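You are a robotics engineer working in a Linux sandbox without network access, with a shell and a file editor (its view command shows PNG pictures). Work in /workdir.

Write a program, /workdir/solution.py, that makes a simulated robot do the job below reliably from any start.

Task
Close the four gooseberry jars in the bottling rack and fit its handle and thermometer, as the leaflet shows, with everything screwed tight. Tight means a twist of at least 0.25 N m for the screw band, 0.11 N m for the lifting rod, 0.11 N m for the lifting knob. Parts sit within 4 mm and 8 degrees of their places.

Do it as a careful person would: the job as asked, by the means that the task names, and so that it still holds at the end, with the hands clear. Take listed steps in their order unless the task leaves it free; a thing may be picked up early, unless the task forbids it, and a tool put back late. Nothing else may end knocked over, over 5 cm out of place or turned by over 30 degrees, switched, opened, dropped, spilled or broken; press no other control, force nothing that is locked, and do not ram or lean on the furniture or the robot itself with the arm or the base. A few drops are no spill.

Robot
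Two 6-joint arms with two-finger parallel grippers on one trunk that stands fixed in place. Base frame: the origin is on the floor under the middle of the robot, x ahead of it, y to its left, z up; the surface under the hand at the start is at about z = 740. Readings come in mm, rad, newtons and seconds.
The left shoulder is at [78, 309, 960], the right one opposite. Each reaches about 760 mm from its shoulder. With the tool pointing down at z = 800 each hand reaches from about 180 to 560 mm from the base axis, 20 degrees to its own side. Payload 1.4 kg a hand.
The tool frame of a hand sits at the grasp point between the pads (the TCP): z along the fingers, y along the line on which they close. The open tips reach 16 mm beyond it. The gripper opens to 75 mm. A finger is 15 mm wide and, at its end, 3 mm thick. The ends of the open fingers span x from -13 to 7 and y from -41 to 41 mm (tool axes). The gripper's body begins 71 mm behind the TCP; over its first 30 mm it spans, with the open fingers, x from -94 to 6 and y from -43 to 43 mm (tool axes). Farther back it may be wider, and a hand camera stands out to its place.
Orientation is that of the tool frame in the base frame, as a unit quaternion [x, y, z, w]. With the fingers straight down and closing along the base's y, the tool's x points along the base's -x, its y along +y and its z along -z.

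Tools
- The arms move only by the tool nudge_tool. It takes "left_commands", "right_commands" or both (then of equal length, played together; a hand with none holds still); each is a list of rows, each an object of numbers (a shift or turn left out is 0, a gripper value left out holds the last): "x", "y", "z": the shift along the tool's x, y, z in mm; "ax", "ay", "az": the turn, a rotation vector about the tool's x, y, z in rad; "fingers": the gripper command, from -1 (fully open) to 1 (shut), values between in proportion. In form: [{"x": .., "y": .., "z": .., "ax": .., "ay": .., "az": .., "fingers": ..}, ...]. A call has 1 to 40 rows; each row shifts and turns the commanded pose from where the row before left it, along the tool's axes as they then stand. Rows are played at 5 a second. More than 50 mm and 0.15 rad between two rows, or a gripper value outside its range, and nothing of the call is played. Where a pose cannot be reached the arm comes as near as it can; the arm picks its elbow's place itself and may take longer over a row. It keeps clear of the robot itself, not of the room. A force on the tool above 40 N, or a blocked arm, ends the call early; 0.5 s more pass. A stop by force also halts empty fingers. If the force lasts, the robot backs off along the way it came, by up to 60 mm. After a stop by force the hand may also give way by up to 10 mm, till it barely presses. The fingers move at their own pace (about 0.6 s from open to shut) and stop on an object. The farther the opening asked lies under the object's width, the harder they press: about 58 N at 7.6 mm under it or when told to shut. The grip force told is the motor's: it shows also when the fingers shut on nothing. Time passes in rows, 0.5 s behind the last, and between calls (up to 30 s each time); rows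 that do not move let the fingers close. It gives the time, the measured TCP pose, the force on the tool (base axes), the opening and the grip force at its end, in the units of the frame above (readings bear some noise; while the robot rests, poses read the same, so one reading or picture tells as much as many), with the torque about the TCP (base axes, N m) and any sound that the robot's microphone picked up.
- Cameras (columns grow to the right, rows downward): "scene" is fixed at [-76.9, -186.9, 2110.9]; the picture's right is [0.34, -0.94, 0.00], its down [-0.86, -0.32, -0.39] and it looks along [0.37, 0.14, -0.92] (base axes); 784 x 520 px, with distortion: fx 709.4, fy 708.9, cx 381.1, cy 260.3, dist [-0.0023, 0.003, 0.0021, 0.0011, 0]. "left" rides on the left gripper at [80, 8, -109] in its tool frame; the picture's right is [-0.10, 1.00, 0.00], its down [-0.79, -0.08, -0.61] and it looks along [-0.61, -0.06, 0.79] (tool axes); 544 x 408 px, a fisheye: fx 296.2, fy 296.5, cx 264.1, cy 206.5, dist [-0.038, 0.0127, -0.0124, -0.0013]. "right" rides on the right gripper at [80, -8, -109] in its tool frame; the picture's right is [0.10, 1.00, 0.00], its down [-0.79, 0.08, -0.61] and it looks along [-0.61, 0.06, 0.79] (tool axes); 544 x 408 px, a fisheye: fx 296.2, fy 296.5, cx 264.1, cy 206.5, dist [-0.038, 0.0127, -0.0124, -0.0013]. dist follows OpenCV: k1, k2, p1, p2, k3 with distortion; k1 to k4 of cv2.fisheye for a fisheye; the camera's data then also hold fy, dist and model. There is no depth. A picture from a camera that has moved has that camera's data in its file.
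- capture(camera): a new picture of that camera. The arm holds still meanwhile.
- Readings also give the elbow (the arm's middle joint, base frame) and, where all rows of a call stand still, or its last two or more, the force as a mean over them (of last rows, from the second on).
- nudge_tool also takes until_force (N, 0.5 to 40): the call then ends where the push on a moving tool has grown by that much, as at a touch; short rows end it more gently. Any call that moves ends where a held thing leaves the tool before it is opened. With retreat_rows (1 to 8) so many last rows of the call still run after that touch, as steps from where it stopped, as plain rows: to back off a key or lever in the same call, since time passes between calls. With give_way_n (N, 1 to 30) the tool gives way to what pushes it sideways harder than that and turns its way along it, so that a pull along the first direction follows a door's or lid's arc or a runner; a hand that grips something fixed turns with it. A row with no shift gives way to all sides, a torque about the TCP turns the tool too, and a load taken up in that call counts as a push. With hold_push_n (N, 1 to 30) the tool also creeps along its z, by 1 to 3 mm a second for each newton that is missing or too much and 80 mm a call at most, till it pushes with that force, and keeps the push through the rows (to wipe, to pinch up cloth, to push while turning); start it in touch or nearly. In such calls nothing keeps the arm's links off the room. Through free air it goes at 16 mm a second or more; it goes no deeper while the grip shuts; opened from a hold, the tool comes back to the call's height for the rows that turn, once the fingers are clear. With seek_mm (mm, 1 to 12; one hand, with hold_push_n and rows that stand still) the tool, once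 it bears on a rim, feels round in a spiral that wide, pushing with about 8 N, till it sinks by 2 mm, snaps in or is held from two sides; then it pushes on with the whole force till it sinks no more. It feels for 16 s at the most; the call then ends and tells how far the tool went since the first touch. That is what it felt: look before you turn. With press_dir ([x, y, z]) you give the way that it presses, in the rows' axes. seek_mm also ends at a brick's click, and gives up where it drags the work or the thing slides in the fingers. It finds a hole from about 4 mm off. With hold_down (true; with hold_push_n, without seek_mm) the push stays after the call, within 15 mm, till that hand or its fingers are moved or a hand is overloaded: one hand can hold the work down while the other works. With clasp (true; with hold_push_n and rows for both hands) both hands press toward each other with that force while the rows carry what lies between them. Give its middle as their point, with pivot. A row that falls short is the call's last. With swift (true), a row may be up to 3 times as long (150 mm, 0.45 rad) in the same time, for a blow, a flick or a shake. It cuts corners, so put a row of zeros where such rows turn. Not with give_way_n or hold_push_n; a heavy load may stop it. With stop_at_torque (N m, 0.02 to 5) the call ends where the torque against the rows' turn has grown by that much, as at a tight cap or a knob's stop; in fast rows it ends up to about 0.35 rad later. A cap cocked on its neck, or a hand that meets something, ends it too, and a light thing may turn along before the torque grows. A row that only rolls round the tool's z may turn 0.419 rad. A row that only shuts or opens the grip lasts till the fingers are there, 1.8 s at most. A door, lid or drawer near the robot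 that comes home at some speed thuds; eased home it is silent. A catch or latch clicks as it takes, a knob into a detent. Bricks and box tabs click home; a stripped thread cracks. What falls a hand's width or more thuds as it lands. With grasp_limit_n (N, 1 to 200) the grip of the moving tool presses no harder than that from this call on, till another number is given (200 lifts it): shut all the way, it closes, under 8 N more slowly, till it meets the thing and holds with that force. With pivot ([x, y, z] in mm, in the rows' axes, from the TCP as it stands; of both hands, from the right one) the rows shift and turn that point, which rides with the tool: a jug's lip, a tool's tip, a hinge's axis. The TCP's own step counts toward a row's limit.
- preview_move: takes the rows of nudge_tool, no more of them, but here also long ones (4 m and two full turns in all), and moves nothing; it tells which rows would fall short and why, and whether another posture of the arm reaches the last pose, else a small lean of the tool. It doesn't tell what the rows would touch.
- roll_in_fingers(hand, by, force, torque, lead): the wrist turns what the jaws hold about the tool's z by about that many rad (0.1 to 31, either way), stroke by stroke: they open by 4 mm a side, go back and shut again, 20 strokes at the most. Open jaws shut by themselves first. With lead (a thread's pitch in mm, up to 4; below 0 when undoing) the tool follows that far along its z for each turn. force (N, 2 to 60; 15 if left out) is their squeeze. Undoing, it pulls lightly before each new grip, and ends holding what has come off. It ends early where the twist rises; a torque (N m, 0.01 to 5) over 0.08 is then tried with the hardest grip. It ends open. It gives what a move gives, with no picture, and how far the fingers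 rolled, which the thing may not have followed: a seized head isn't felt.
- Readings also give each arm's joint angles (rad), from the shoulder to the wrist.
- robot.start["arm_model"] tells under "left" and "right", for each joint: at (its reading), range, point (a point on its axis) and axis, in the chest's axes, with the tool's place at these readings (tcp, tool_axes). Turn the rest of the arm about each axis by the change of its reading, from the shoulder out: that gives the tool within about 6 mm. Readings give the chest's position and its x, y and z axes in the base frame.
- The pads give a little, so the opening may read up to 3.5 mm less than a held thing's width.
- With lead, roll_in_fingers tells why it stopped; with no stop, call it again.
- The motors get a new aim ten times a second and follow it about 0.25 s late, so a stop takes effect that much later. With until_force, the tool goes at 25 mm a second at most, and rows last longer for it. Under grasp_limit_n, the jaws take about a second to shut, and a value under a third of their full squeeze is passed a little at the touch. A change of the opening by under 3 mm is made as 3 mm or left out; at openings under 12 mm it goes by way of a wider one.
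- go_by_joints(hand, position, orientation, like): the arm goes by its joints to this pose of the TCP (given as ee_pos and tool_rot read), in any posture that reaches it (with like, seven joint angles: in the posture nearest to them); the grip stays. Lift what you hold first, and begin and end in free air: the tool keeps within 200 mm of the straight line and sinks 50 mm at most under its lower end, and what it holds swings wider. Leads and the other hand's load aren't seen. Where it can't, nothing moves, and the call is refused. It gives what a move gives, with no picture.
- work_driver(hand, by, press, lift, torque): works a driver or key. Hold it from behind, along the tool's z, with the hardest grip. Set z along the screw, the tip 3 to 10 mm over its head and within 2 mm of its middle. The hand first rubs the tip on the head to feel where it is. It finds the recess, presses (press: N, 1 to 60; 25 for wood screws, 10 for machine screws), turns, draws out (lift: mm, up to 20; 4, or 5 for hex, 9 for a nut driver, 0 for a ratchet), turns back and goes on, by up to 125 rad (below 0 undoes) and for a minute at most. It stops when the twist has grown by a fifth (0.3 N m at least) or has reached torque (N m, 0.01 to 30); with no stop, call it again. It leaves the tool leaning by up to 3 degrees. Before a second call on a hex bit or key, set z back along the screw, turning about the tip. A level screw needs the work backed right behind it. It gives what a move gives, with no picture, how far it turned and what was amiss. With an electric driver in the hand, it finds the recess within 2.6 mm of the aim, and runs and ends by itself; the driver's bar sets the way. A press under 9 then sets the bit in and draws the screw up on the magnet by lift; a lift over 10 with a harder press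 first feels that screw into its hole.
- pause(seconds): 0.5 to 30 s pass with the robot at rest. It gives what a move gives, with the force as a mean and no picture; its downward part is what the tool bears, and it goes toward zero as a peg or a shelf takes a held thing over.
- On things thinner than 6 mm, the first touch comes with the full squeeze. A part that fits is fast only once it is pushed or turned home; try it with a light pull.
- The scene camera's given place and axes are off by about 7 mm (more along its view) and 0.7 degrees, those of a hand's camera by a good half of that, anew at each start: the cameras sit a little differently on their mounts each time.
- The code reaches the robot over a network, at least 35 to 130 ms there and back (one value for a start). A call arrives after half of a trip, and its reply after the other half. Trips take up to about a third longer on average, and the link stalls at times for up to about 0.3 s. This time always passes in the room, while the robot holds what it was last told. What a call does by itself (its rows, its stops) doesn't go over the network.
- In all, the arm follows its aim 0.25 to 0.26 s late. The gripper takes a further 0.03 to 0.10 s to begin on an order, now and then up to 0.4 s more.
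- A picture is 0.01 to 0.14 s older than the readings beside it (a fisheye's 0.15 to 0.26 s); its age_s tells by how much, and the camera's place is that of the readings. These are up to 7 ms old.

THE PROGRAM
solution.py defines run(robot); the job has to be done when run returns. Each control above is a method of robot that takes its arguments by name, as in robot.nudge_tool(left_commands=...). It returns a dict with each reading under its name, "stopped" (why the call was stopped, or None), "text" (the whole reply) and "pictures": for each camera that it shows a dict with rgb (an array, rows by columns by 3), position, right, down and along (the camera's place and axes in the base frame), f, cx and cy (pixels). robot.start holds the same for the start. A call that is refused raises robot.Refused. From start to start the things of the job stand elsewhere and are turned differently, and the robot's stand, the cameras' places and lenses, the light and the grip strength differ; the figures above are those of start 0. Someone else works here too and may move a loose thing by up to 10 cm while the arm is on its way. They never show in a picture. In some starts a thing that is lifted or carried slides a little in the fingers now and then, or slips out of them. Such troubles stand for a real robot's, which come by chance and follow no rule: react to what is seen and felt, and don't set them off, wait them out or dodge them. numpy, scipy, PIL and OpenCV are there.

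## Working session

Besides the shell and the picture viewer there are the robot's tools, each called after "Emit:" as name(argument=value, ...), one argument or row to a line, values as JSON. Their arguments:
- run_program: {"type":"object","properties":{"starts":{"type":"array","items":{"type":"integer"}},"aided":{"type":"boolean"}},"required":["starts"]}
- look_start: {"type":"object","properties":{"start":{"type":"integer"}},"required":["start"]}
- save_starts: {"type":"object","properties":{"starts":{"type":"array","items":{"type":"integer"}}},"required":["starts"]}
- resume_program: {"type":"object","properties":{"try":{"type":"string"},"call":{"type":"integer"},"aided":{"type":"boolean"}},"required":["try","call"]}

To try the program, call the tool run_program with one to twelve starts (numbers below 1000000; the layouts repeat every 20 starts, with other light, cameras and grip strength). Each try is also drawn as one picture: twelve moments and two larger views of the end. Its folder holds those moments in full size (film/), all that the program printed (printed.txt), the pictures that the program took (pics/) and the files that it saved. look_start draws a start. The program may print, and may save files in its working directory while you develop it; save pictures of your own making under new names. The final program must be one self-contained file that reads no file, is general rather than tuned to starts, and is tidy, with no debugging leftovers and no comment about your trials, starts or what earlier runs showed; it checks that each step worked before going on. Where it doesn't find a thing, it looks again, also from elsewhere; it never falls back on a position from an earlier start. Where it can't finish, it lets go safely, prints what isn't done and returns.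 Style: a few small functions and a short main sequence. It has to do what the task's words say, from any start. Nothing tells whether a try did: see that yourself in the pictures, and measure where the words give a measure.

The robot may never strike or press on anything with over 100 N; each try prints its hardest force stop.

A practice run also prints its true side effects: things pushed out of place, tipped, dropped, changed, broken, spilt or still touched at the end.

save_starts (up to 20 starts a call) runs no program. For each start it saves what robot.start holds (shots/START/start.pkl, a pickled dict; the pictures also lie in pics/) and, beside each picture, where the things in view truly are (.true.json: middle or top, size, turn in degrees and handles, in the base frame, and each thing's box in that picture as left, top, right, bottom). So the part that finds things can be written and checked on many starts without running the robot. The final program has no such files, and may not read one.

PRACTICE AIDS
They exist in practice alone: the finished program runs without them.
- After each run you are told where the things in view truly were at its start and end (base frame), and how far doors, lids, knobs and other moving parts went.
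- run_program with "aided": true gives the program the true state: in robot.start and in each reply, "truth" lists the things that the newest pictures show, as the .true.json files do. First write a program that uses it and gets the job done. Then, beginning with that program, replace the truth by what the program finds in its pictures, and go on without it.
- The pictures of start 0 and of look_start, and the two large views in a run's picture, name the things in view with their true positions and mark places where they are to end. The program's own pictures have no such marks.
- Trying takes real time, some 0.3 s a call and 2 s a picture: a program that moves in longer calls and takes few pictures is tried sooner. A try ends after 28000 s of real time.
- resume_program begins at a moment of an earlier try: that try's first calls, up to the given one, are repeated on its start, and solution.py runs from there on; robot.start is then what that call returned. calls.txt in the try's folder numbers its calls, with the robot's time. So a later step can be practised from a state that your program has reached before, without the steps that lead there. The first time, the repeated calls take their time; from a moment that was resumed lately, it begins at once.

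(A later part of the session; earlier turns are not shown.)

```bash
cd /workdir && cat src/c_view.py src/c_hand.py src/d_rack.py
```

```text
# ---------------------------------------------------------------- pictures

BRIGHT = np.array([1, 1, 1.0]) / 3
WARM = np.array([1, 0, -1.0]) / 2


def camera_pose(picture):
    return frame(picture["position"], squared(np.transpose([picture[k] for k in ("right", "down", "along")])))


class View:
    """A hand camera's picture with its lens, its pose and the pixels that the hand leaves free."""

    def __init__(self, picture, chain, angles):
        self.chain, self.angles, self.dist = chain, angles, picture["dist"]
        self.focal = np.array([picture["f"], picture["fy"]])
        self.centre = np.array([picture["cx"], picture["cy"]])
        self.rgb = cv2.GaussianBlur(np.float32(picture["rgb"]), (0, 0), 0.6)
        rows, columns = np.indices(self.rgb.shape[:2])
        self.free = np.uint8(np.hypot(columns - self.centre[0], rows - self.centre[1]) < 0.98 * self.focal[0])
        self.place()

    def place(self):
        """Take the pose from the arm's errors as they are known now."""
        self.tool = self.chain.true_tool(self.angles)
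        self.pose = self.tool @ self.chain.true_mount()

    @property
    def eye(self):
        return self.pose[:3, 3]

    def grain(self):
        return grain(self.rgb, 1) * self.free[..., None]

    def bend(self, angle):
        """The fisheye's factor on an angle."""
        return np.polyval([*self.dist[::-1], 1], angle * angle)

    def pixels(self, points):
        local = (np.asarray(points, float) - self.eye) @ self.pose[:3, :3]
        off = np.hypot(local[..., 0], local[..., 1]) + 1e-9
        angle = np.minimum(np.arctan2(off, local[..., 2]), 1.3)
        return local[..., :2] * (angle * self.bend(angle) / off)[..., None] * self.focal + self.centre

    def rays(self, pixels):
        flat = (np.asarray(pixels, float) - self.centre) / self.focal
        angle = seen = np.linalg.norm(flat, axis=-1, keepdims=True)
        for _ in range(8):
            angle = np.minimum(seen / self.bend(angle), 1.3)
        return np.concatenate([unit(flat) * np.sin(angle), np.cos(angle)], -1) @ self.pose[:3, :3].T

    def ground(self, pixels, height):
        rays = self.rays(pixels)
        return self.eye + rays * (height - self.eye[2]) / rays[..., 2:]

    def shows(self, pixels):
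        return sample(self.free, pixels, cv2.INTER_NEAREST) > 0

    def colours(self, pixels):
        return sample(self.rgb, pixels)


def sample(image, pixels, method=cv2.INTER_LINEAR):
    pixels = np.float32(pixels)
    flat = pixels.reshape(-1, 2)
    grid = np.resize(flat, (len(flat) // 1024 + 1, 1024, 2))
    values = cv2.remap(image, grid, None, method).reshape(-1, *image.shape[2:])
    return values[:len(flat)].reshape(pixels.shape[:-1] + image.shape[2:])


class Edges:
    """Points on a thing's visible edges, in its own frame.

    Each has the edge's direction, a direction that leads across it, and the change of colour that way
    (zeros where any change will do)."""

    def __init__(self, points, along, across, change):
        self.points = np.reshape(points, (-1, 3)).astype(float)
        self.along, self.across, self.change = (np.broadcast_to(a, self.points.shape) for a in (along, across, change))

    def fields(self):
        return self.points, self.along, self.across, self.change

    def __getitem__(self, chosen):
        return Edges(*(a[chosen] for a in self.fields()))

    def __add__(self, other):
        return Edges(*(np.vstack(pair) for pair in zip(self.fields(), other.fields())))

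    def drawn(self, view, pose):
        """Pixels and unit normals in a view."""
        pixels, along, across = view.pixels(carry(pose, [self.points, self.points + 0.3 * self.along,
                                                         self.points + 0.3 * self.across]))
        normals = unit((along - pixels)[:, ::-1] * [1, -1])
        return pixels, normals * np.where(((across - pixels) * normals).sum(1) < 0, -1, 1)[:, None]


def segment(start, end, across, change, count):
    shares = (np.arange(count)[:, None] + 0.5) / count
    return Edges(start + shares * (end - start), unit(end - start), across, change)


def step_sizes(steps, change):
    """How much of the expected change there is in some steps of colour."""
    return np.where(change.any(-1), np.einsum("...i,...i", steps, change), np.sqrt(np.einsum("...i,...i", steps, steps) / 3))


def steps_across(view, pixels, normals, change, reach):
    """For each edge point, the size of the colour step at half-pixel offsets along its normal."""
    offsets = np.arange(-reach - 1, reach + 1.01, 0.5)
    line = pixels[:, None] + offsets[:, None] * normals[:, None]
    sideways = (normals[:, ::-1] * [1, -1])[:, None]
    profile = sum(view.colours(line + k * sideways) for k in (-1, 0, 1)) / 3
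    sizes = step_sizes(profile[:, 2:] - profile[:, :-2], change[:, None])
    return offsets[1:-1], sizes * view.shows(line[:, 1:-1])


def find_edges(view, pose, edges, reach):
    """The edges that the view can show, where it has them, their normals and their strength."""
    pixels, normals = edges.drawn(view, pose)
    shown = view.shows(pixels)
    edges, pixels, normals = edges[shown], pixels[shown], normals[shown]
    offsets, sizes = steps_across(view, pixels, normals, edges.change, reach)
    left, middle, right = sizes[:, :-2], sizes[:, 1:-1], sizes[:, 2:]
    peaks = middle * ((middle >= left) & (middle >= right))
    best = np.argmax(np.sqrt(np.maximum(peaks, 0)) * np.exp(-0.5 * (offsets[1:-1] / reach) ** 2), 1)
    a, b, c, strength = (v[np.arange(len(best)), best] for v in (left, middle, right, peaks))
    offset = offsets[best + 1] + 0.5 * np.clip(0.5 * (a - c) / np.minimum(a - 2 * b + c, -1e-6), -1, 1)
    return edges, pixels + offset[:, None] * normals, normals, np.clip((strength - 1.5) / 4, 0, 1)


class Fit:
    """A pose fitted to edges, with the share of them that it meets and its information matrix."""

    def __init__(self, pose, share, count, information):
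        self.pose, self.share, self.count, self.information = pose, share, count, information


def fit_pose(views, pose, outline, spread, reaches=(6, 4, 3, 2, 2), pivot=(0, 0, 0)):
    """Move a pose till the outline lies on the views' edges; spread is its prior about the pivot (mm and degrees, base axes)."""
    prior = pose = pose @ frame(pivot)
    stiffness = 1 / (np.r_[spread[:3], np.radians(spread[3:])] + 1e-6) ** 2
    probes = np.diag([0.1, 0.1, 0.1, 0.002, 0.002, 0.002])
    back = inverse(frame(pivot))
    for reach in reaches:
        found = [(v, *find_edges(v, pose @ back, outline(carry(inverse(pose @ back), v.eye)), reach)) for v in views]
        trust = np.concatenate([f[4] for f in found])

        def misses(at):
            return np.concatenate([((v.pixels(carry(at @ back, e.points)) - px) * n).sum(1) for v, e, px, n, _ in found])

        miss = misses(pose)
        slope = np.array([(misses(nudged(pose, p)) - miss) / p.sum() for p in probes])
        for _ in range(3):
            weights = trust / (1 + (miss / (0.25 * reach + 0.1)) ** 2) ** 2
            information = (slope * weights) @ slope.T
            step = np.linalg.solve(information + np.diag(stiffness), stiffness * gap(pose, prior) - slope @ (weights * miss))
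            pose = nudged(pose, step)
            miss = misses(pose)
    met = trust * (np.abs(miss) < 0.8)
    return Fit(pose @ back, met.sum() / max(len(met), 1), met.sum(), information)


# ---------------------------------------------------------------- the hand's shape

# Slices of a finger: z, the x of its slanted edge, its thickness. Its straight edge is at x = 6.
FINGER = np.array([[15.5, -4.2, 2.6], [8, -11.5, 4], [0, -19, 5.4], [-11, -29, 7.4], [-20, -37.5, 11.3], [-30, -47, 15.5],
                   [-40, -60, 19.7], [-52, -92, 23], [-66, -94, 24]])


def finger_slices(width, side):
    """Corners of each slice of one finger, in the tool's frame."""
    return np.array([[[x, side * (width / 2 + y), z] for x in (6, back) for y in (0, thick)] for z, back, thick in FINGER])


def block(xs, ys, zs):
    return np.array(list(itertools.product(xs, ys, zs)), float)


def hand_shape(width):
    """Points over the fingers, the gripper's body, the camera and the wrist, in the tool's frame."""
    fingers = np.concatenate([finger_slices(width, side) for side in (-1, 1)]).reshape(-1, 2, 2, 3)
    between = [fingers[:, 0] + share * (fingers[:, 1] - fingers[:, 0]) for share in np.linspace(0, 1, 5)]
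    camera = block(*[(-15, 0, 15)] * 3) @ turn([0, -0.66, 0]).T + [80, 0, -109]
    return np.vstack([np.reshape(between, (-1, 3)), block(range(-94, 7, 20), range(-50, 51, 20), [-64]),
                      camera + [0, 8, 0], camera - [0, 8, 0], block([25, 45], [-10, 10], [-112]),
                      block([-90, -44, 0], [-42, 0, 42], [-90, -120, -160, -200, -240])])


def hand_points(poses, shape):
    return shape @ np.swapaxes(poses[..., :3, :3], -1, -2) + poses[..., None, :3, 3]


def hide(view, points, margin):
    """Take the hull of some points out of the view's free pixels."""
    hull = cv2.convexHull(np.int32(np.round(view.pixels(points))))
    cv2.fillConvexPoly(view.free, hull, 0)
    cv2.polylines(view.free, [hull], True, 0, 2 * margin)


def hide_hand(view, width):
    for side in (-1, 1):
        slices = carry(view.tool, finger_slices(width, side))
        for index in range(len(slices) - 1):
            hide(view, slices[index:index + 2].reshape(-1, 3), 3 + index // 2)
    for y in range(-50, 50, 20):
        hide(view, carry(view.tool, block([-94, 6], [y, y + 20], [-63, -80, -100, -130])), 6)


def finger_outline(eye):
    """The open fingers' silhouette."""
    corners = np.array([[6, 16, -31.6], [6, 7.4, -11], [6, 2.6, 15.5], [6, 0, 15.5], [-4.2, 0, 15.6], [-46, 0, -30]])
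    sides = [(0, 1, 0, 10), (0, 1, 0, 14), (0, 0, 1, 3), (0, -1, 0, 4), (0, -1, 0, 24)]
    edges = [segment(*(corners[i:i + 2] + [0, OPEN / 2, 0]) * mirror, np.multiply(side[:3], mirror), BRIGHT, side[3])
             for mirror in ([1, 1, 1], [1, -1, 1]) for i, side in enumerate(sides)]
    return sum(edges[1:], edges[0])


def seat_camera(chain, views):
    """Work out how the camera sits on the hand from where the fingers show in all its views."""
    view = copy.copy(views[0])
    view.rgb, view.pose, view.free = np.median([v.rgb for v in views], 0), chain.mount, np.ones_like(view.free)
    edges, shifts = finger_outline(None), block(*[range(-16, 17, 2)] * 3)
    moved, normals = view.pixels(edges.points + shifts[:, None]), edges.drawn(view, np.eye(4))[1]
    steps = step_sizes(view.colours(moved + 2 * normals) - view.colours(moved - 2 * normals), edges.change)
    start = frame(shifts[np.tanh(steps / 40).mean(1).argmax()])
    fit = fit_pose([view], start, finger_outline, [4, 4, 4, 0.3, 0.3, 0.3], (6, 4, 3, 2, 2), pivot=view.eye)
    if fit.share < 0.5:
        raise Trouble("a camera does not see its fingers")
    chain.seat = inverse(fit.pose) @ chain.mount


# ---------------------------------------------------------------- the rack

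POCKETS = 47.25 * np.array([[1, -1, 0], [1, 1, 0], [-1, -1, 0], [-1, 1, 0]])
SLEEVE = np.array([75.4, 0, 0])
RIM = 27.9


def circle(centre, radius, change, count=32):
    out = compass(count)
    return Edges(centre + radius * out, np.cross(UP, out), out, change)


def hexagon(centre, apothem, change, count=6):
    out = np.repeat(compass(6, 30), count, 0)
    along = np.cross(UP, out)
    spots = np.tile(np.linspace(-0.42, 0.42, count), 6)[:, None] * apothem
    return Edges(centre + apothem * out + spots * along, along, out, change)


def facing(edges, eye):
    return (unit(eye - edges.points) * edges.across).sum(1)


def rack_outline(eye, filled=()):
    """The pockets' rims and the plate's sides, less what the pockets, the sleeve and jars in them hide."""
    out = np.repeat(compass(4), 20, 0)
    along = np.cross(UP, out)
    plate = Edges(out * [89.75, 87.75, 0] + np.tile(np.linspace(-62, 62, 20), 4)[:, None] * along + 6.3 * UP, along, out, WARM)
    edges = plate[facing(plate, eye) < 0]
    for index, pocket in enumerate(POCKETS):
        outer, inner = hexagon(pocket + RIM * UP, 30.15, -BRIGHT), hexagon(pocket + RIM * UP, 26.95, BRIGHT)
        edges += outer[facing(outer, eye) > 0.15]
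        if index not in filled:
            edges += inner[facing(inner, eye) < -0.15]
    sight = unit(eye - edges.points)
    heights = np.arange(9, 100, 3.0)
    passing = edges.points[:, None] + sight[:, None] * ((heights - edges.points[:, 2:]) / sight[:, 2:])[..., None]
    blocked = (np.linalg.norm((passing - SLEEVE)[..., :2], axis=2) < 12) & (heights < 52)
    for index, pocket in enumerate(POCKETS):
        inside = ((passing - pocket) @ compass(6, 30).T).max(2)
        blocked |= (inside < 32) & (heights < RIM) | (inside < 28) & (index in filled)
    return edges[~(blocked & (heights > edges.points[:, 2:] + 1.5)).any(1)]


def blueness(rgb):
    return (rgb[..., 2] - rgb[..., 0]) / (rgb[..., 2] + rgb[..., 0] + 20)


def table_grid(step, height, near=(450, 0), half=(300, 650)):
    x, y = np.meshgrid(*(np.arange(c - h, c + h + 1e-6, step) for c, h in zip(near[:2], half)), indexing="ij")
    return np.stack([x, y, np.full(x.shape, float(height))], -1)


def disc_mean(image, radius):
    kernel = np.float32(np.hypot(*np.ogrid[-int(radius):int(radius) + 1, -int(radius):int(radius) + 1]) <= radius)
    return cv2.filter2D(np.float32(image), -1, kernel / kernel.sum())


def rack_guess(view):
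    """The place on the table that is bluest against its surroundings, and how plainly."""
    grid = table_grid(4, TABLE + 14, (460, 0), (220, 400))
    pixels = view.pixels(grid)
    blue = blueness(view.colours(pixels))
    blue = np.minimum(np.where(view.shows(pixels), blue, np.median(blue[view.shows(pixels)])), 0.2)
    inner = disc_mean(blue, 22)
    score = inner - (disc_mean(blue, 34) * 34 ** 2 - disc_mean(blue, 27) * 27 ** 2) / (34 ** 2 - 27 ** 2)
    score += disc_mean(blue > 0.1, 22) / 4
    return score.max(), frame([*grid.reshape(-1, 3)[score.argmax(), :2], TABLE])


def edge_score(view, pose, edges, shifts, reach):
    """How well the edges are met when their picture is shifted by each of some pixel offsets."""
    pixels, normals = edges.drawn(view, pose)
    moved = pixels + shifts[:, None]
    steps = step_sizes(view.colours(moved + reach * normals) - view.colours(moved - reach * normals), edges.change)
    return (np.tanh(steps / 15) * view.shows(moved)).mean(1)


def spot_rack(view, guess, doubt, yaws=(0,), scales=(1,), outline=rack_outline):
    """The rack's pose as one view has it; the guess may be off by doubt pixels."""
    loose = [30, 30, 30, 6, 6, 6]
    shifts = table_grid(2, 0, (0, 0), (doubt, doubt))[..., :2].reshape(-1, 2)
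    trials = []
    for yaw in yaws:
        for scale in scales:
            pose = frame(view.eye + scale * (guess[:3, 3] - view.eye), spin(yaw) @ guess[:3, :3])
            scores = edge_score(view, pose, outline(carry(inverse(pose), view.eye)), shifts, 1.5)
            ray = view.rays(view.pixels(pose[:3, 3]) + shifts[scores.argmax()])
            swing = turn(np.cross(unit(pose[:3, 3] - view.eye), ray))
            trials.append((scores.max(), frame(view.eye + swing @ (pose[:3, 3] - view.eye), swing @ pose[:3, :3])))
    trials.sort(key=lambda trial: -trial[0])
    fits = [fit_pose([view], pose, outline, loose, (6, 5, 4, 3, 2, 2)) for _, pose in trials[:3]]
    return max(fits, key=lambda fit: fit.count)


# ---------------------------------------------------------------- calibration

class Sighting:
    """The rack's pose in a hand camera's frame, with the joint angles at the time."""

    def __init__(self, view, fit):
        self.angles, self.local = view.angles, inverse(view.pose) @ fit.pose
        noise = np.linalg.inv(fit.information * 4 + 1e-6 * np.eye(6)) + np.diag(np.r_[[0.3] * 3, np.radians([0.07] * 3)] ** 2)
        self.whiten = np.linalg.cholesky(np.linalg.inv(noise)).T


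def calibrate(sightings, rack):
    """Set the chains' errors so that all sightings (a list for each chain) show one level rack; returns its pose."""
    def unpack(x):
        return frame([x[0], x[1], TABLE], spin(x[2])), ERROR_MEAN + ERROR_SPREAD * x[3:].reshape(len(sightings), -1)

    def misses(x):
        rack, errors = unpack(x)
        result = [x[3:]]
        for (chain, seen), error in zip(sightings.items(), errors):
            racks = chain.true_tool(np.array([s.angles for s in seen]), error) @ chain.true_mount(error) @ [s.local for s in seen]
            steps = np.c_[racks[:, :3, 3] - rack[:3, 3], Rotation.from_matrix(racks[:, :3, :3] @ rack[:3, :3].T).as_rotvec()]
            steps = apply(np.array([s.whiten for s in seen]), steps)
            result.append((steps / (1 + (steps ** 2).sum(1, keepdims=True) / 15) ** 0.3).ravel())
        return np.concatenate(result)

    guess = np.r_[rack[:2, 3], heading(rack), np.ravel([(chain.errors - ERROR_MEAN) / ERROR_SPREAD for chain in sightings])]
    rack, errors = unpack(least_squares(misses, guess, ftol=1e-4, max_nfev=20).x)
    for chain, error in zip(sightings, errors):
        chain.errors = error
    return rack


def aimed(arm, target, axes, distance, above=-16.0):
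    """The tool pose with these axes whose camera sees a point at that distance, so many degrees off its middle."""
    mount = arm.chain.true_mount()
    sight = mount[:3, :3] @ [0, np.sin(np.radians(above)), np.cos(np.radians(above))]
    return frame(target - apply(axes, mount[:3, 3] + distance * sight), axes)


def bearing(arm, place):
    return np.degrees(np.arctan2(*(place[:2] - arm.chain.points[0, :2])[::-1]))


def rack_stations(arm, rack, floor):
    """Reachable poses over the floor height that see the rack from many sides, the most unlike ones first."""
    poses = []
    for tip, roll, sway, distance in itertools.product(range(-30, 41, 10), range(-100, 101, 20), (-20, 0, 20), range(220, 421, 40)):
        axes = spin(bearing(arm, rack[:3, 3])) @ turn(np.radians([sway, -tip, 0])) @ pointing(roll)
        poses.append(aimed(arm, rack[:3, 3] + 15 * UP, axes, distance, -20))
    poses = np.array(poses)
    angles, room = arm.chain.readings_for(poses)
    sight = rack[:3, 3] - (poses @ arm.chain.mount)[:, :3, 3]
    good = (room > 0.15) & (hand_points(poses, hand_shape(OPEN))[..., 2].min(1) > floor) & (unit(sight)[:, 2] < -0.7) & (poses[:, 0, 3] < 560)
    poses, angles, cost = poses[good], angles[good], np.linalg.norm(sight[good], axis=1) / 150
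    chosen = [np.argmin(cost + np.abs(angles[:, 5]) + np.abs(angles[:, 4] - np.pi / 2))]
    while len(chosen) < min(12, len(poses)):
        apart = np.linalg.norm((angles[:, None] - angles[chosen]) * [2, 1.5, 1.5, 1.5, 1.5, 0.7], axis=2).min(1)
        chosen.append(np.argmax(apart - 0.5 * cost))
    return poses[chosen]


def sight_rack(view, guess, *search):
    """A list with the view's sighting of the rack, if it has a good one."""
    fit = spot_rack(view, guess, *search)
    return [Sighting(view, fit)] if fit.share > 0.6 and fit.count > 60 else []


def first_sighting(views):
    """Find the rack in the views that show most of it."""
    for (_, guess), view in sorted(((rack_guess(view), view) for view in views), key=lambda pair: -pair[0][0]):
        for seen in sight_rack(view, guess, 30, range(-40, 41, 5), (0.96, 1.04)):
            return seen, view.pose @ seen.local
    raise Trouble("the rack is not to be seen")


def learn_arm(arm, views, sightings):
    """Work out the arm's errors from its views and from looks at the rack in many postures; returns the rack's pose."""
    seat_camera(arm.chain, views)
    for view in views:
        view.place()
    first, rack = first_sighting(views)
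    seen = sightings[arm.chain] = [first]
    rack = calibrate(sightings, rack)
    for pose in rack_stations(arm, rack, TABLE + 185):
        if len(seen) < 9 and arm.chain.readings_for(pose)[1] > 0.03 and arm.swing(pose, rest=2):
            views.append(arm.look())
            seen += sight_rack(views[-1], rack, 16 if len(seen) > 2 else 36, (0,) if len(seen) > 2 else (-4, 0, 4))
            rack = calibrate(sightings, rack)
    if len(seen) < 5:
        raise Trouble(f"the {arm.side} camera does not find the rack")
    for view in views:
        view.place()
        if not any(view.angles is s.angles for s in seen) and view.shows(view.pixels(carry(rack, POCKETS))).all():
            seen += sight_rack(view, rack, 8)
    return calibrate(sightings, rack)
```

```bash
cd /workdir && cat src/e_parts.py src/f_find.py src/g_plan.py
```

```text
# ---------------------------------------------------------------- the parts' shapes

ANY = np.zeros(3)
RED = np.array([1, -1, 0.0]) / 1.4


class Kind:
    """A part as a stack of cylinders (radius, bottom, top), with its tint against wood and other marked edges.

    Above the height smooth the stack stands for a rounded shape, of which only the silhouette shows."""

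    def __init__(self, name, stack, **traits):
        self.name, self.stack = name, np.array(stack, float)
        self.tint, self.marks, self.smooth = ANY, None, np.inf
        vars(self).update(traits, bulk=np.array(traits.get("bulk", stack), float))
        self.hull = np.vstack([radius * compass(12) + z * UP for radius, *ends in self.bulk for z in ends])
        self.size = len(self.outline(np.array([100, 0, 200])).points)

    def crosses(self, points, rays):
        """Whether rays from points run into the stack."""
        radius, bottom, top = self.stack.T[:, :, None]
        square, half = (rays[:, :2] ** 2).sum(1) + 1e-9, (points * rays)[:, :2].sum(1)
        root = half ** 2 - square * ((points[:, :2] ** 2).sum(1) - (radius - 0.1) ** 2)
        side = (-half + np.sqrt(np.maximum(root, 0)) * [[[-1]], [[1]]]) / square
        ends = (np.array([bottom + 0.1, top - 0.1]) - points[:, 2]) / (rays[:, 2] + 1e-9)
        return (np.minimum(side[1], ends.max(0)) > np.maximum(np.maximum(side[0], ends.min(0)), 0) + 1e-6).any(0)

    def outline(self, eye):
        """The edges that show from an eye (in the part's frame)."""
        rows = []
        for radius, bottom, top in self.stack:
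            out = compass(int(radius * 1.6) + 8)
            rows += [np.hstack([radius * out + z * UP, np.cross(UP, out), out + up * UP]) for z, up in ((bottom, -1), (top, 1))]
            graze = np.arccos(min(radius / (np.hypot(*eye[:2]) + 1e-9), 1))
            for angle in np.arctan2(eye[1], eye[0]) + np.array([-graze, graze]):
                out = np.array([np.cos(angle), np.sin(angle), 0])
                rows += [np.r_[radius * out + z * UP, UP, out] for z in np.arange(bottom + 2, top - 1, 4 / np.sin(graze + 0.01))]
        points, along, across = np.split(np.vstack(rows), 3, 1)
        sight = unit(eye - points)
        outer = ~self.crosses(points, -sight)
        edges = Edges(points, along, across, -self.tint * outer[:, None])
        edges = edges[~self.crosses(points, sight) & (outer | (points[:, 2] < self.smooth))]
        return edges + self.marks(eye) if self.marks else edges


def opening(radius, height, change, side=1):
    """Marks for a hole in a part's top (side 1) or bottom (side -1)."""
    edges = circle(height * UP, radius, change, int(radius * 1.6) + 8)
    return lambda eye: edges[:None if side * (eye[2] - height) > 15 else 0]


def flats(eye):
    """Marks for the jar's six sides."""
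    edges = hexagon(0 * UP, 26, ANY) + hexagon(48 * UP, 26, ANY)
    edges = edges[facing(edges, eye) > 0]
    out = np.repeat(compass(6), 8, 0)
    corners = Edges(30 * out + np.tile(np.linspace(4, 44, 8), 6)[:, None] * UP, UP, np.cross(UP, out), ANY)
    return edges + corners[(unit(eye * [1, 1, 0]) * out).sum(1) > -0.45]


def neck(eye):
    """Marks for the jar's neck, and for its contents, which show through the glass only from the side."""
    aside = unit(np.cross(UP, eye))
    lines = [(21.8, 55, 68, 4)] + [(22.2, 4, 40, 9)] * int(abs(unit(eye - 30 * UP)[2]) < 0.55)
    sides = [segment(radius * out + low * UP, radius * out + high * UP, out, ANY, count)
             for radius, low, high, count in lines for out in (aside, -aside)]
    return sum(sides, circle(68.8 * UP, 21.6, ANY, 44))


JAR = Kind("jar", [(22, 47.6, 48), (12.8, 48, 61.1)], tint=-RED, marks=neck, bulk=[(28, 0, 48), (21.7, 48, 73)],
           count=4, middle=30, leans=(0, 17, 84))
RING = Kind("ring", [(21.9, 0, 3.5)], tint=RED, marks=opening(16.7, 3.5, RED), count=4, middle=2, leans=(0, 25))
LID = Kind("lid", [(20.9, 7.3, 11.2), (11.6, 11.2, 20.8)], tint=-RED, bulk=[(12.5, 0, 7), (21.5, 7, 11), (12, 11, 22)],
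           count=4, middle=12, leans=(0, 25))
BAND = Kind("band", [(25.5, 0, 19.5)], marks=opening(14.7, 20.5, BRIGHT), count=4, middle=15, leans=(0, 15))
THERMOMETER = Kind("thermometer", [(6.85, 0, 124.3), (8.1, 124.3, 141.4)], count=1, middle=133, leans=(0,))
ROD = Kind("rod", [(7.9, 0, 14.5), (6, 14.5, 87), (9.85, 87, 109), (3.7, 109, 120.8)], count=1, middle=112, leans=(0,))
KNOB = Kind("knob", [(10.6, 0, 16), (18.4, 16, 28), (15, 28.3, 30), (11, 28.3, 31.6), (6, 28.3, 33)], smooth=28.1,
            marks=opening(4.2, 0, BRIGHT, -1), count=1, middle=20, leans=(0, 180, 90, 62))
KINDS = (JAR, RING, LID, BAND, THERMOMETER, ROD, KNOB)

FLATS = Kind("flats", [(22, 3, 47.5)], marks=flats)
HOLDER = Kind("holder", [(17, 0, 31)], middle=15)
PUCK = Kind("puck", [(19.5, -12, 0), (16, 0, 4)], middle=0)
POCKET = Kind("pocket", [(33, 0, RIM)], middle=14)
TUBE = Kind("sleeve", [(10, 6, 50)], marks=opening(7, 50, BRIGHT), middle=50)
STUD = Kind("stud", [(8, 6, 17), (4, 17, 31)], middle=31)


# ---------------------------------------------------------------- finding the parts

def doubled(directions):
    x, y = np.moveaxis(directions, -1, 0)
    return np.stack([x * x - y * y, 2 * x * y], -1)


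def grain(colours, sharpness=0):
    """The direction of the edges in a picture as a doubled angle, up to 1 in size."""
    slopes = np.stack([cv2.Sobel(np.log(colours + 20), -1, 1 - k, k) / 8 for k in (0, 1)], 3)
    angles = doubled(slopes).sum(2)
    size = np.linalg.norm(angles, axis=2) + 1e-9
    return angles * ((size / maximum_filter(size, 3)) ** sharpness / (size + 0.0015))[..., None]


def hues(view, pixels):
    """How much redder and how much bluer than the view's wood some pixels are."""
    wood = view.pixels(table_grid(20, TABLE, view.eye * [0, 1, 0] + [480, 0, 0], (150, 200)))
    ratios = [np.log(view.colours(p) + 12) @ np.float32([[1, 0], [-1, -1], [0, 1]]) for p in (pixels, wood[view.shows(wood)])]
    return np.moveaxis(ratios[0] - np.median(ratios[1], 0), -1, 0) if len(ratios[1]) else np.zeros((2, *pixels.shape[:-1]))


def roundness(view, pixels):
    return grain(view.colours(pixels))


def greenness(view, pixels):
    red, blue = hues(view, pixels)
    return (np.clip((-red - 0.45 * blue - 0.08) / 0.15, 0, 1) * (red > -0.24))[..., None]


def redness(view, pixels):
    return np.clip(hues(view, pixels)[0] - 0.4, 0, 0.5)[..., None]


def places(views, cue, height, inner, outer):
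    """Places at a height where the views agree on a cue between two radii, the plainest first."""
    grid = table_grid(2, TABLE + height, (470, 0), (270, 680))
    total, weight = 0, 0.3
    for view in views:
        pixels = view.pixels(grid)
        trust = cv2.erode(np.float32(view.shows(pixels)), None) * (300 / np.linalg.norm(grid - view.eye, axis=2)) ** 3
        total, weight = total + trust[..., None] * cue(view, pixels), weight + trust
    around = table_grid(2, 0, (0, 0), (outer, outer))[..., 1::-1]
    radius = np.linalg.norm(around, axis=2, keepdims=True)
    kernel = (radius >= inner) * (radius <= outer) / (radius + 4)
    kernel = kernel / kernel.sum() * (doubled(unit(around)) if cue is roundness else 1)
    score = sum(cv2.filter2D(total[..., k] / weight, -1, kernel[..., k]) for k in range(total.shape[2]))
    peaks = (score == maximum_filter(score, outer + 1)) & (score > 0.01)
    return sorted(zip(score[peaks], grid[peaks]), key=lambda peak: -peak[0])[:60]


def tint_at(views, place):
    """How much redder and bluer a place is than what lies around it."""
    rings = [place + np.vstack([r * compass(24) for r in radii]) for radii in ((7, 13, 17, 19), (36, 46, 56))]
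    return np.mean([hues(v, v.pixels(rings[0])).mean(1) - np.median(hues(v, v.pixels(rings[1])), 1) for v in views], 0)


def nearest_views(views, place, count):
    around = place + 25 * compass(6)
    showing = [view for view in views if view.shows(view.pixels(around)).sum() > 4]
    return sorted(showing, key=lambda view: np.linalg.norm(view.eye - place))[:count]


def slide(views, kind, pose, shifts=np.zeros((1, 3)), every=1):
    """How well the views show a part at a pose, for each of some shifts; a view may be 2 mm out."""
    total = 0
    for view in views:
        edges = kind.outline(carry(inverse(pose), view.eye))[::every]
        middle = carry(pose, edges.points.mean(0))
        pitch = max(view.focal[0] / np.linalg.norm(middle - view.eye), 0.8)
        moves = (view.pixels(middle + shifts) - view.pixels(middle)) / pitch
        half = np.ceil(np.abs(moves).max(0)) + 2
        grid = table_grid(1, 0, (0, 0), half)[..., :2]
        pixels, normals = edges.drawn(view, pose)
        met = (sample(view.grain, pixels + pitch * grid[:, :, None]) * doubled(normals)).sum(3)
        scores = (met - 0.12 * view.shows(pixels)).sum(2) * every / kind.size
        total = total + sample(np.float32(maximum_filter(scores, 3)), (moves + half)[:, ::-1])
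    return total / max(len(views), 1)


def attitudes(lean):
    """Ways to stand or lie with this lean."""
    return [turn(np.radians(lean) * axis) for axis in compass(1 if lean % 180 == 0 else 16 if 45 < lean < 135 else 6)]


def resting(kind, axes, place, level):
    """The part's pose with its blob over a place and its lowest point on a level."""
    pose = frame(place - axes @ (kind.middle * UP), axes)
    return shifted(pose, (level - carry(pose, kind.hull)[:, 2].min()) * UP)


SHIFTS = block(np.arange(-14, 15, 2), np.arange(-14, 15, 2), np.arange(-12, 17, 2))


def best_match(views, kind, poses):
    """The best score and pose of a part near any of some poses."""
    trials = []
    for pose in poses:
        scores = slide(views, kind, pose, SHIFTS, 2) + np.zeros(len(SHIFTS))
        trials.append((scores.max(), shifted(pose, SHIFTS[scores.argmax()])))
    best = sorted(trials, key=lambda trial: -trial[0])[:4]
    poses = [fit_pose(views, pose, kind.outline, [4, 4, 4, 8, 8, 8], (5, 4, 3, 2), kind.middle * UP).pose for _, pose in best]
    return max(((np.max(slide(views, kind, pose)), pose) for pose in poses), key=lambda trial: trial[0])


def match(views, kind, place, leans):
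    """The best score and pose of a part that rests on the table near a place."""
    return best_match(views, kind, [resting(kind, axes, place, TABLE + 8) for lean in leans for axes in attitudes(lean)])


class Thing:
    def __init__(self, kind, pose):
        self.kind, self.pose = kind, pose

    @property
    def place(self):
        return carry(self.pose, self.kind.middle * UP)

    @property
    def top(self):
        return carry(self.pose, self.kind.hull)[:, 2].max()

    def covers(self, points):
        """How far points are outside the part (below 0: inside)."""
        local = carry(inverse(self.pose), points)[..., None, :]
        radius, bottom, top = self.kind.bulk.T
        out, over = np.hypot(local[..., 0], local[..., 1]) - radius, np.abs(local[..., 2] - (bottom + top) / 2) - (top - bottom) / 2
        return (np.hypot(np.maximum(out, 0), np.maximum(over, 0)) + np.minimum(np.maximum(out, over), 0)).min(-1)


LOW = (roundness, 24, 8, 28)
SEARCHES = {  # where to look, how many places to try, and the limits of the tint there
    RING: (LOW, 6, (0.05, -0.2), (1, 1)),
    LID: (LOW, 6, (-1, -0.12), (-0.07, 1)),
    BAND: (LOW, 7, (-0.1, -1), (1, 0.08)),
    JAR: ((greenness, 35, 0, 24), 6, (-1, -1), (0.15, 0.03)),
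    THERMOMETER: ((redness, 143, 0, 10), 2, (-9, -9), (9, 9)),
    ROD: ((roundness, 118, 3, 12), 6, (-9, -9), (9, 9)),
    KNOB: (LOW, 10, (-0.08, -0.4), (0.3, 0.12))}


def find_things(views, rack, wanted, taken):
    """The wanted number of each kind, as far as the views show them away from the rack and from places taken."""
    maps, things = functools.cache(lambda cue: places(views, *cue)), []

    def vacant(place):
        near = [np.hypot(*(place - other.place)[:2]) < other.kind.bulk[:, 0].max() + 12 for other in things + taken]
        return np.abs(carry(inverse(rack), place)[:2]).max() > 88 and not any(near)

    for kind, (cue, tries, low, high) in SEARCHES.items():
        trials = []
        for strength, place in maps(cue) if wanted[kind] else []:
            near = nearest_views(views, place, 8) if len(trials) < tries and vacant(place) else []
            if near and np.all((low < tint_at(near, place)) & (tint_at(near, place) < high)):
                score, pose = match(near[:6], kind, place, kind.leans)
                trials.append((score + strength / 2, pose))
        found = 0
        for _, pose in sorted(trials, key=lambda trial: -trial[0]):
            thing = Thing(kind, pose)
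            if found < wanted[kind] and vacant(thing.place):
                things.append(thing)
                found += 1
        if kind is THERMOMETER:
            taken = taken + [Thing(HOLDER, thing.pose) for thing in things if thing.kind is kind]
    return things


# ---------------------------------------------------------------- grasps and free ways

PAD = (1, 0, 11)
BOARD = TABLE + 10


class Hold:
    """A way to grip a part: the point of its axis at a height comes to lie at a point of the tool (pad)."""

    def __init__(self, height, width, force, opening, pitches=range(-20, 61, 5), pad=PAD, step=7.5):
        self.height, self.width, self.force, self.opening, self.pad = height, width, force, opening, np.array(pad, float)
        self.pitches, self.yaws = np.array(pitches), np.arange(0, 360, step)
        axes = np.array([[pointing(yaw, pitch) for yaw in self.yaws] for pitch in pitches])
        self.grasps = frame(height * UP - axes @ self.pad, axes)


STEEP = range(120, 201, 10)
ACROSS = Hold(2, 43.9, 9, 53, range(-10, 41, 5), pad=(-1, 0, 7.5))
WALL = Hold(0.5, 5.4, 10, 22, pad=(3, -19.3, 15))
HOLDS = {  # the first one serves to fit the part
    JAR: [Hold(33, 51.7, 30, 72, step=60), Hold(60, 43.2, 200, 66, range(-60, 71, 10))],
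    RING: [WALL],
    LID: [Hold(18.5, 23.5, 20, 37), Hold(1, 25, 20, 38, STEEP)],
    BAND: [Hold(15, 51, 25, 70), Hold(5, 51, 25, 70, STEEP)],
    THERMOMETER: [Hold(131, 16.5, 30, 34), Hold(85, 12.6, 30, 30, range(-90, 91, 10))],
    ROD: [Hold(96, 19.5, 30, 38), Hold(60, 11.6, 30, 30, range(-90, 91, 10))],
    KNOB: [Hold(18.5, 36.7, 25, 56), Hold(5, 20.7, 30, 38, range(100, 201, 10))]}


def clearance(poses, shape, things):
    """How far a shape (points in the tool's frame) keeps from things and from the boards in each pose, up to 40 mm."""
    points = hand_points(poses, shape)
    gaps = np.minimum(points[..., 2] - np.where(shape[:, 2] > -5, TABLE - 6, BOARD), 40)
    for thing in things:
        hull = carry(thing.pose, thing.kind.hull)
        near = ((points > hull.min(0) - 40) & (points < hull.max(0) + 40)).all(-1)
        gaps[near] = np.minimum(gaps[near], thing.covers(points[near]))
    return (gaps - 3 * (shape[:, 2] < -30)).min(-1)


def strain(arm, poses, shape, things, rise=0, spare=12):
    """How awkward tool poses are: near the joints' ends, near things, or leaning; inf where they will not do."""
    angles, room = arm.chain.readings_for(poses)
    room = np.minimum(room, arm.chain.readings_for(shifted(poses, rise * UP))[1] + 0.02) if rise else room
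    clear = np.zeros(room.shape)
    clear[room > 0.03] = clearance(poses[room > 0.03], shape, things)
    cost = (6 * np.maximum(0.4 - room, 0) + 3 * np.maximum(1 - clear / spare, 0) ** 2 + 2 * np.arccos(-poses[..., 2, 2].clip(-1, 1)) ** 2
            + 0.3 * angles[..., 5] ** 2 + 0.5 * (angles[..., 4] - np.pi / 2) ** 2)
    return np.where(clear > spare / 6, cost, np.inf)


def reachable(arm, pose):
    """The pose, drawn in toward the shoulder as far as it has to be."""
    poses = shifted(pose, np.arange(0, 240, 3)[:, None] * unit((arm.chain.points[0] - pose[:3, 3]) * [1, 1, 0]))
    return poses[np.argmax(arm.chain.readings_for(poses)[1] > 0.03)]


def over(pose, height):
    """A tool pose drawn back upward, in the plane between its fingers, by one height or by many."""
    return shifted(pose, np.multiply.outer(height, unit(UP - pose[2, 1] * pose[:3, 1])))


def ways(arm, goal):
    """Lists of postures that lead to a goal: the direct one, then ever higher ones."""
    start, end = arm.pose, arm.postures([goal])[0]
    yield arm.swing_path(arm.angles, end)
    for level in np.arange(min(start[2, 3], goal[2, 3]) + 25, TABLE + 330, 25):
        first, last = (reachable(arm, over(pose, level - pose[2, 3])) if pose[2, 3] < level - 5 else pose for pose in (start, goal))
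        rise, fall = arm.postures(line(start, first, 25)), arm.postures([last, *line(last, goal, 20)])
        yield np.vstack([rise, arm.swing_path(rise[-1], fall[0]), fall[1:]])


def travel(scene, arm, goal, width=None, **options):
    """Take the hand and what it holds to a pose, by the lowest way that keeps clear."""
    shape = np.vstack([hand_shape(arm.width), arm.shape(width or OPEN)])
    things = [thing for thing in scene.things if thing is not arm.load]
    best = None
    for path in ways(arm, reachable(arm, goal)):
        steps = np.vstack([arm.angles, path])
        poses = arm.chain.true_tool(np.vstack([steps, (steps[1:] + steps[:-1]) / 2]))
        clear = clearance(poses, shape, things)
        needs = [clear[end] - 2 + 0.1 * np.linalg.norm(poses[:, :3, 3] - poses[end, :3, 3], axis=1) for end in (0, len(path))]
        lack = (np.minimum(np.minimum(*needs), 22) - clear).max()
        best = min(best or (np.inf,), (lack, path), key=lambda way: way[0])
        if lack < 0:
            break
    if not arm.follow_angles(best[1], width=width, **options):
        raise Trouble(f"the {arm.side} hand was stopped on its way")


class Leg:
    """An arm's best way to take a part from one pose to another in a hold."""

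    def __init__(self, arm, hold, end, takes, puts):
        self.arm, self.hold, self.end = arm, hold, end
        costs = takes.min(1) + puts.min(1)
        self.cost, self.grasp = costs.min(), hold.grasps[costs.argmin(), takes[costs.argmin()].argmin()]


def strains(scene, arm, hold, pose, thing, rise):
    """The strain of each of a hold's grasps, with the part at a pose."""
    return strain(arm, pose @ hold.grasps, hand_shape(hold.opening), scene.around(Thing(thing.kind, pose), thing), rise)


def direct_leg(scene, thing, pose, seat):
    hold, rise = HOLDS[thing.kind][0], seat.fitting.depth + 6
    return cheapest(Leg(arm, hold, seat.pose, strains(scene, arm, hold, pose, thing, 0.7 * rise),
                        strains(scene, arm, hold, seat.pose, thing, rise)) for arm in scene.arms)


def cheapest(legs):
    return min(legs, key=lambda leg: leg.cost)


def free_spots(scene, thing, near, half, step, spare):
    """Places on the table with that much room to all other things."""
    spots = table_grid(step, TABLE + 15, near, (half, half)).reshape(-1, 3)
    room = np.min([other.covers(spots) for other in scene.things if other is not thing], 0)
    return spots[(room > spare) & (spots[:, 0] > 270) & (spots[:, 0] < 580) & (np.abs(spots[:, 1]) < 480)] - 5 * UP


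def relay_leg(scene, thing, seat):
    """A first leg to a place on the table from which the part can be taken on to its seat."""
    spots = sorted(free_spots(scene, thing, (420, 0), 480, 30, 55), key=lambda spot: np.linalg.norm(spot - thing.place))
    takes = {(arm, hold): strains(scene, arm, hold, thing.pose, thing, 15) for arm in scene.arms for hold in HOLDS[thing.kind]}
    legs = []
    for end in frame(spots[::len(spots) // 16 + 1]):
        onward = direct_leg(scene, thing, end, seat).cost + np.linalg.norm(end[:3, 3] - thing.place) / 300
        legs += [Leg(arm, hold, end, costs + onward, strains(scene, arm, hold, end, thing, 25))
                 for (arm, hold), costs in takes.items() if costs.min() + onward < np.inf]
    return legs
```

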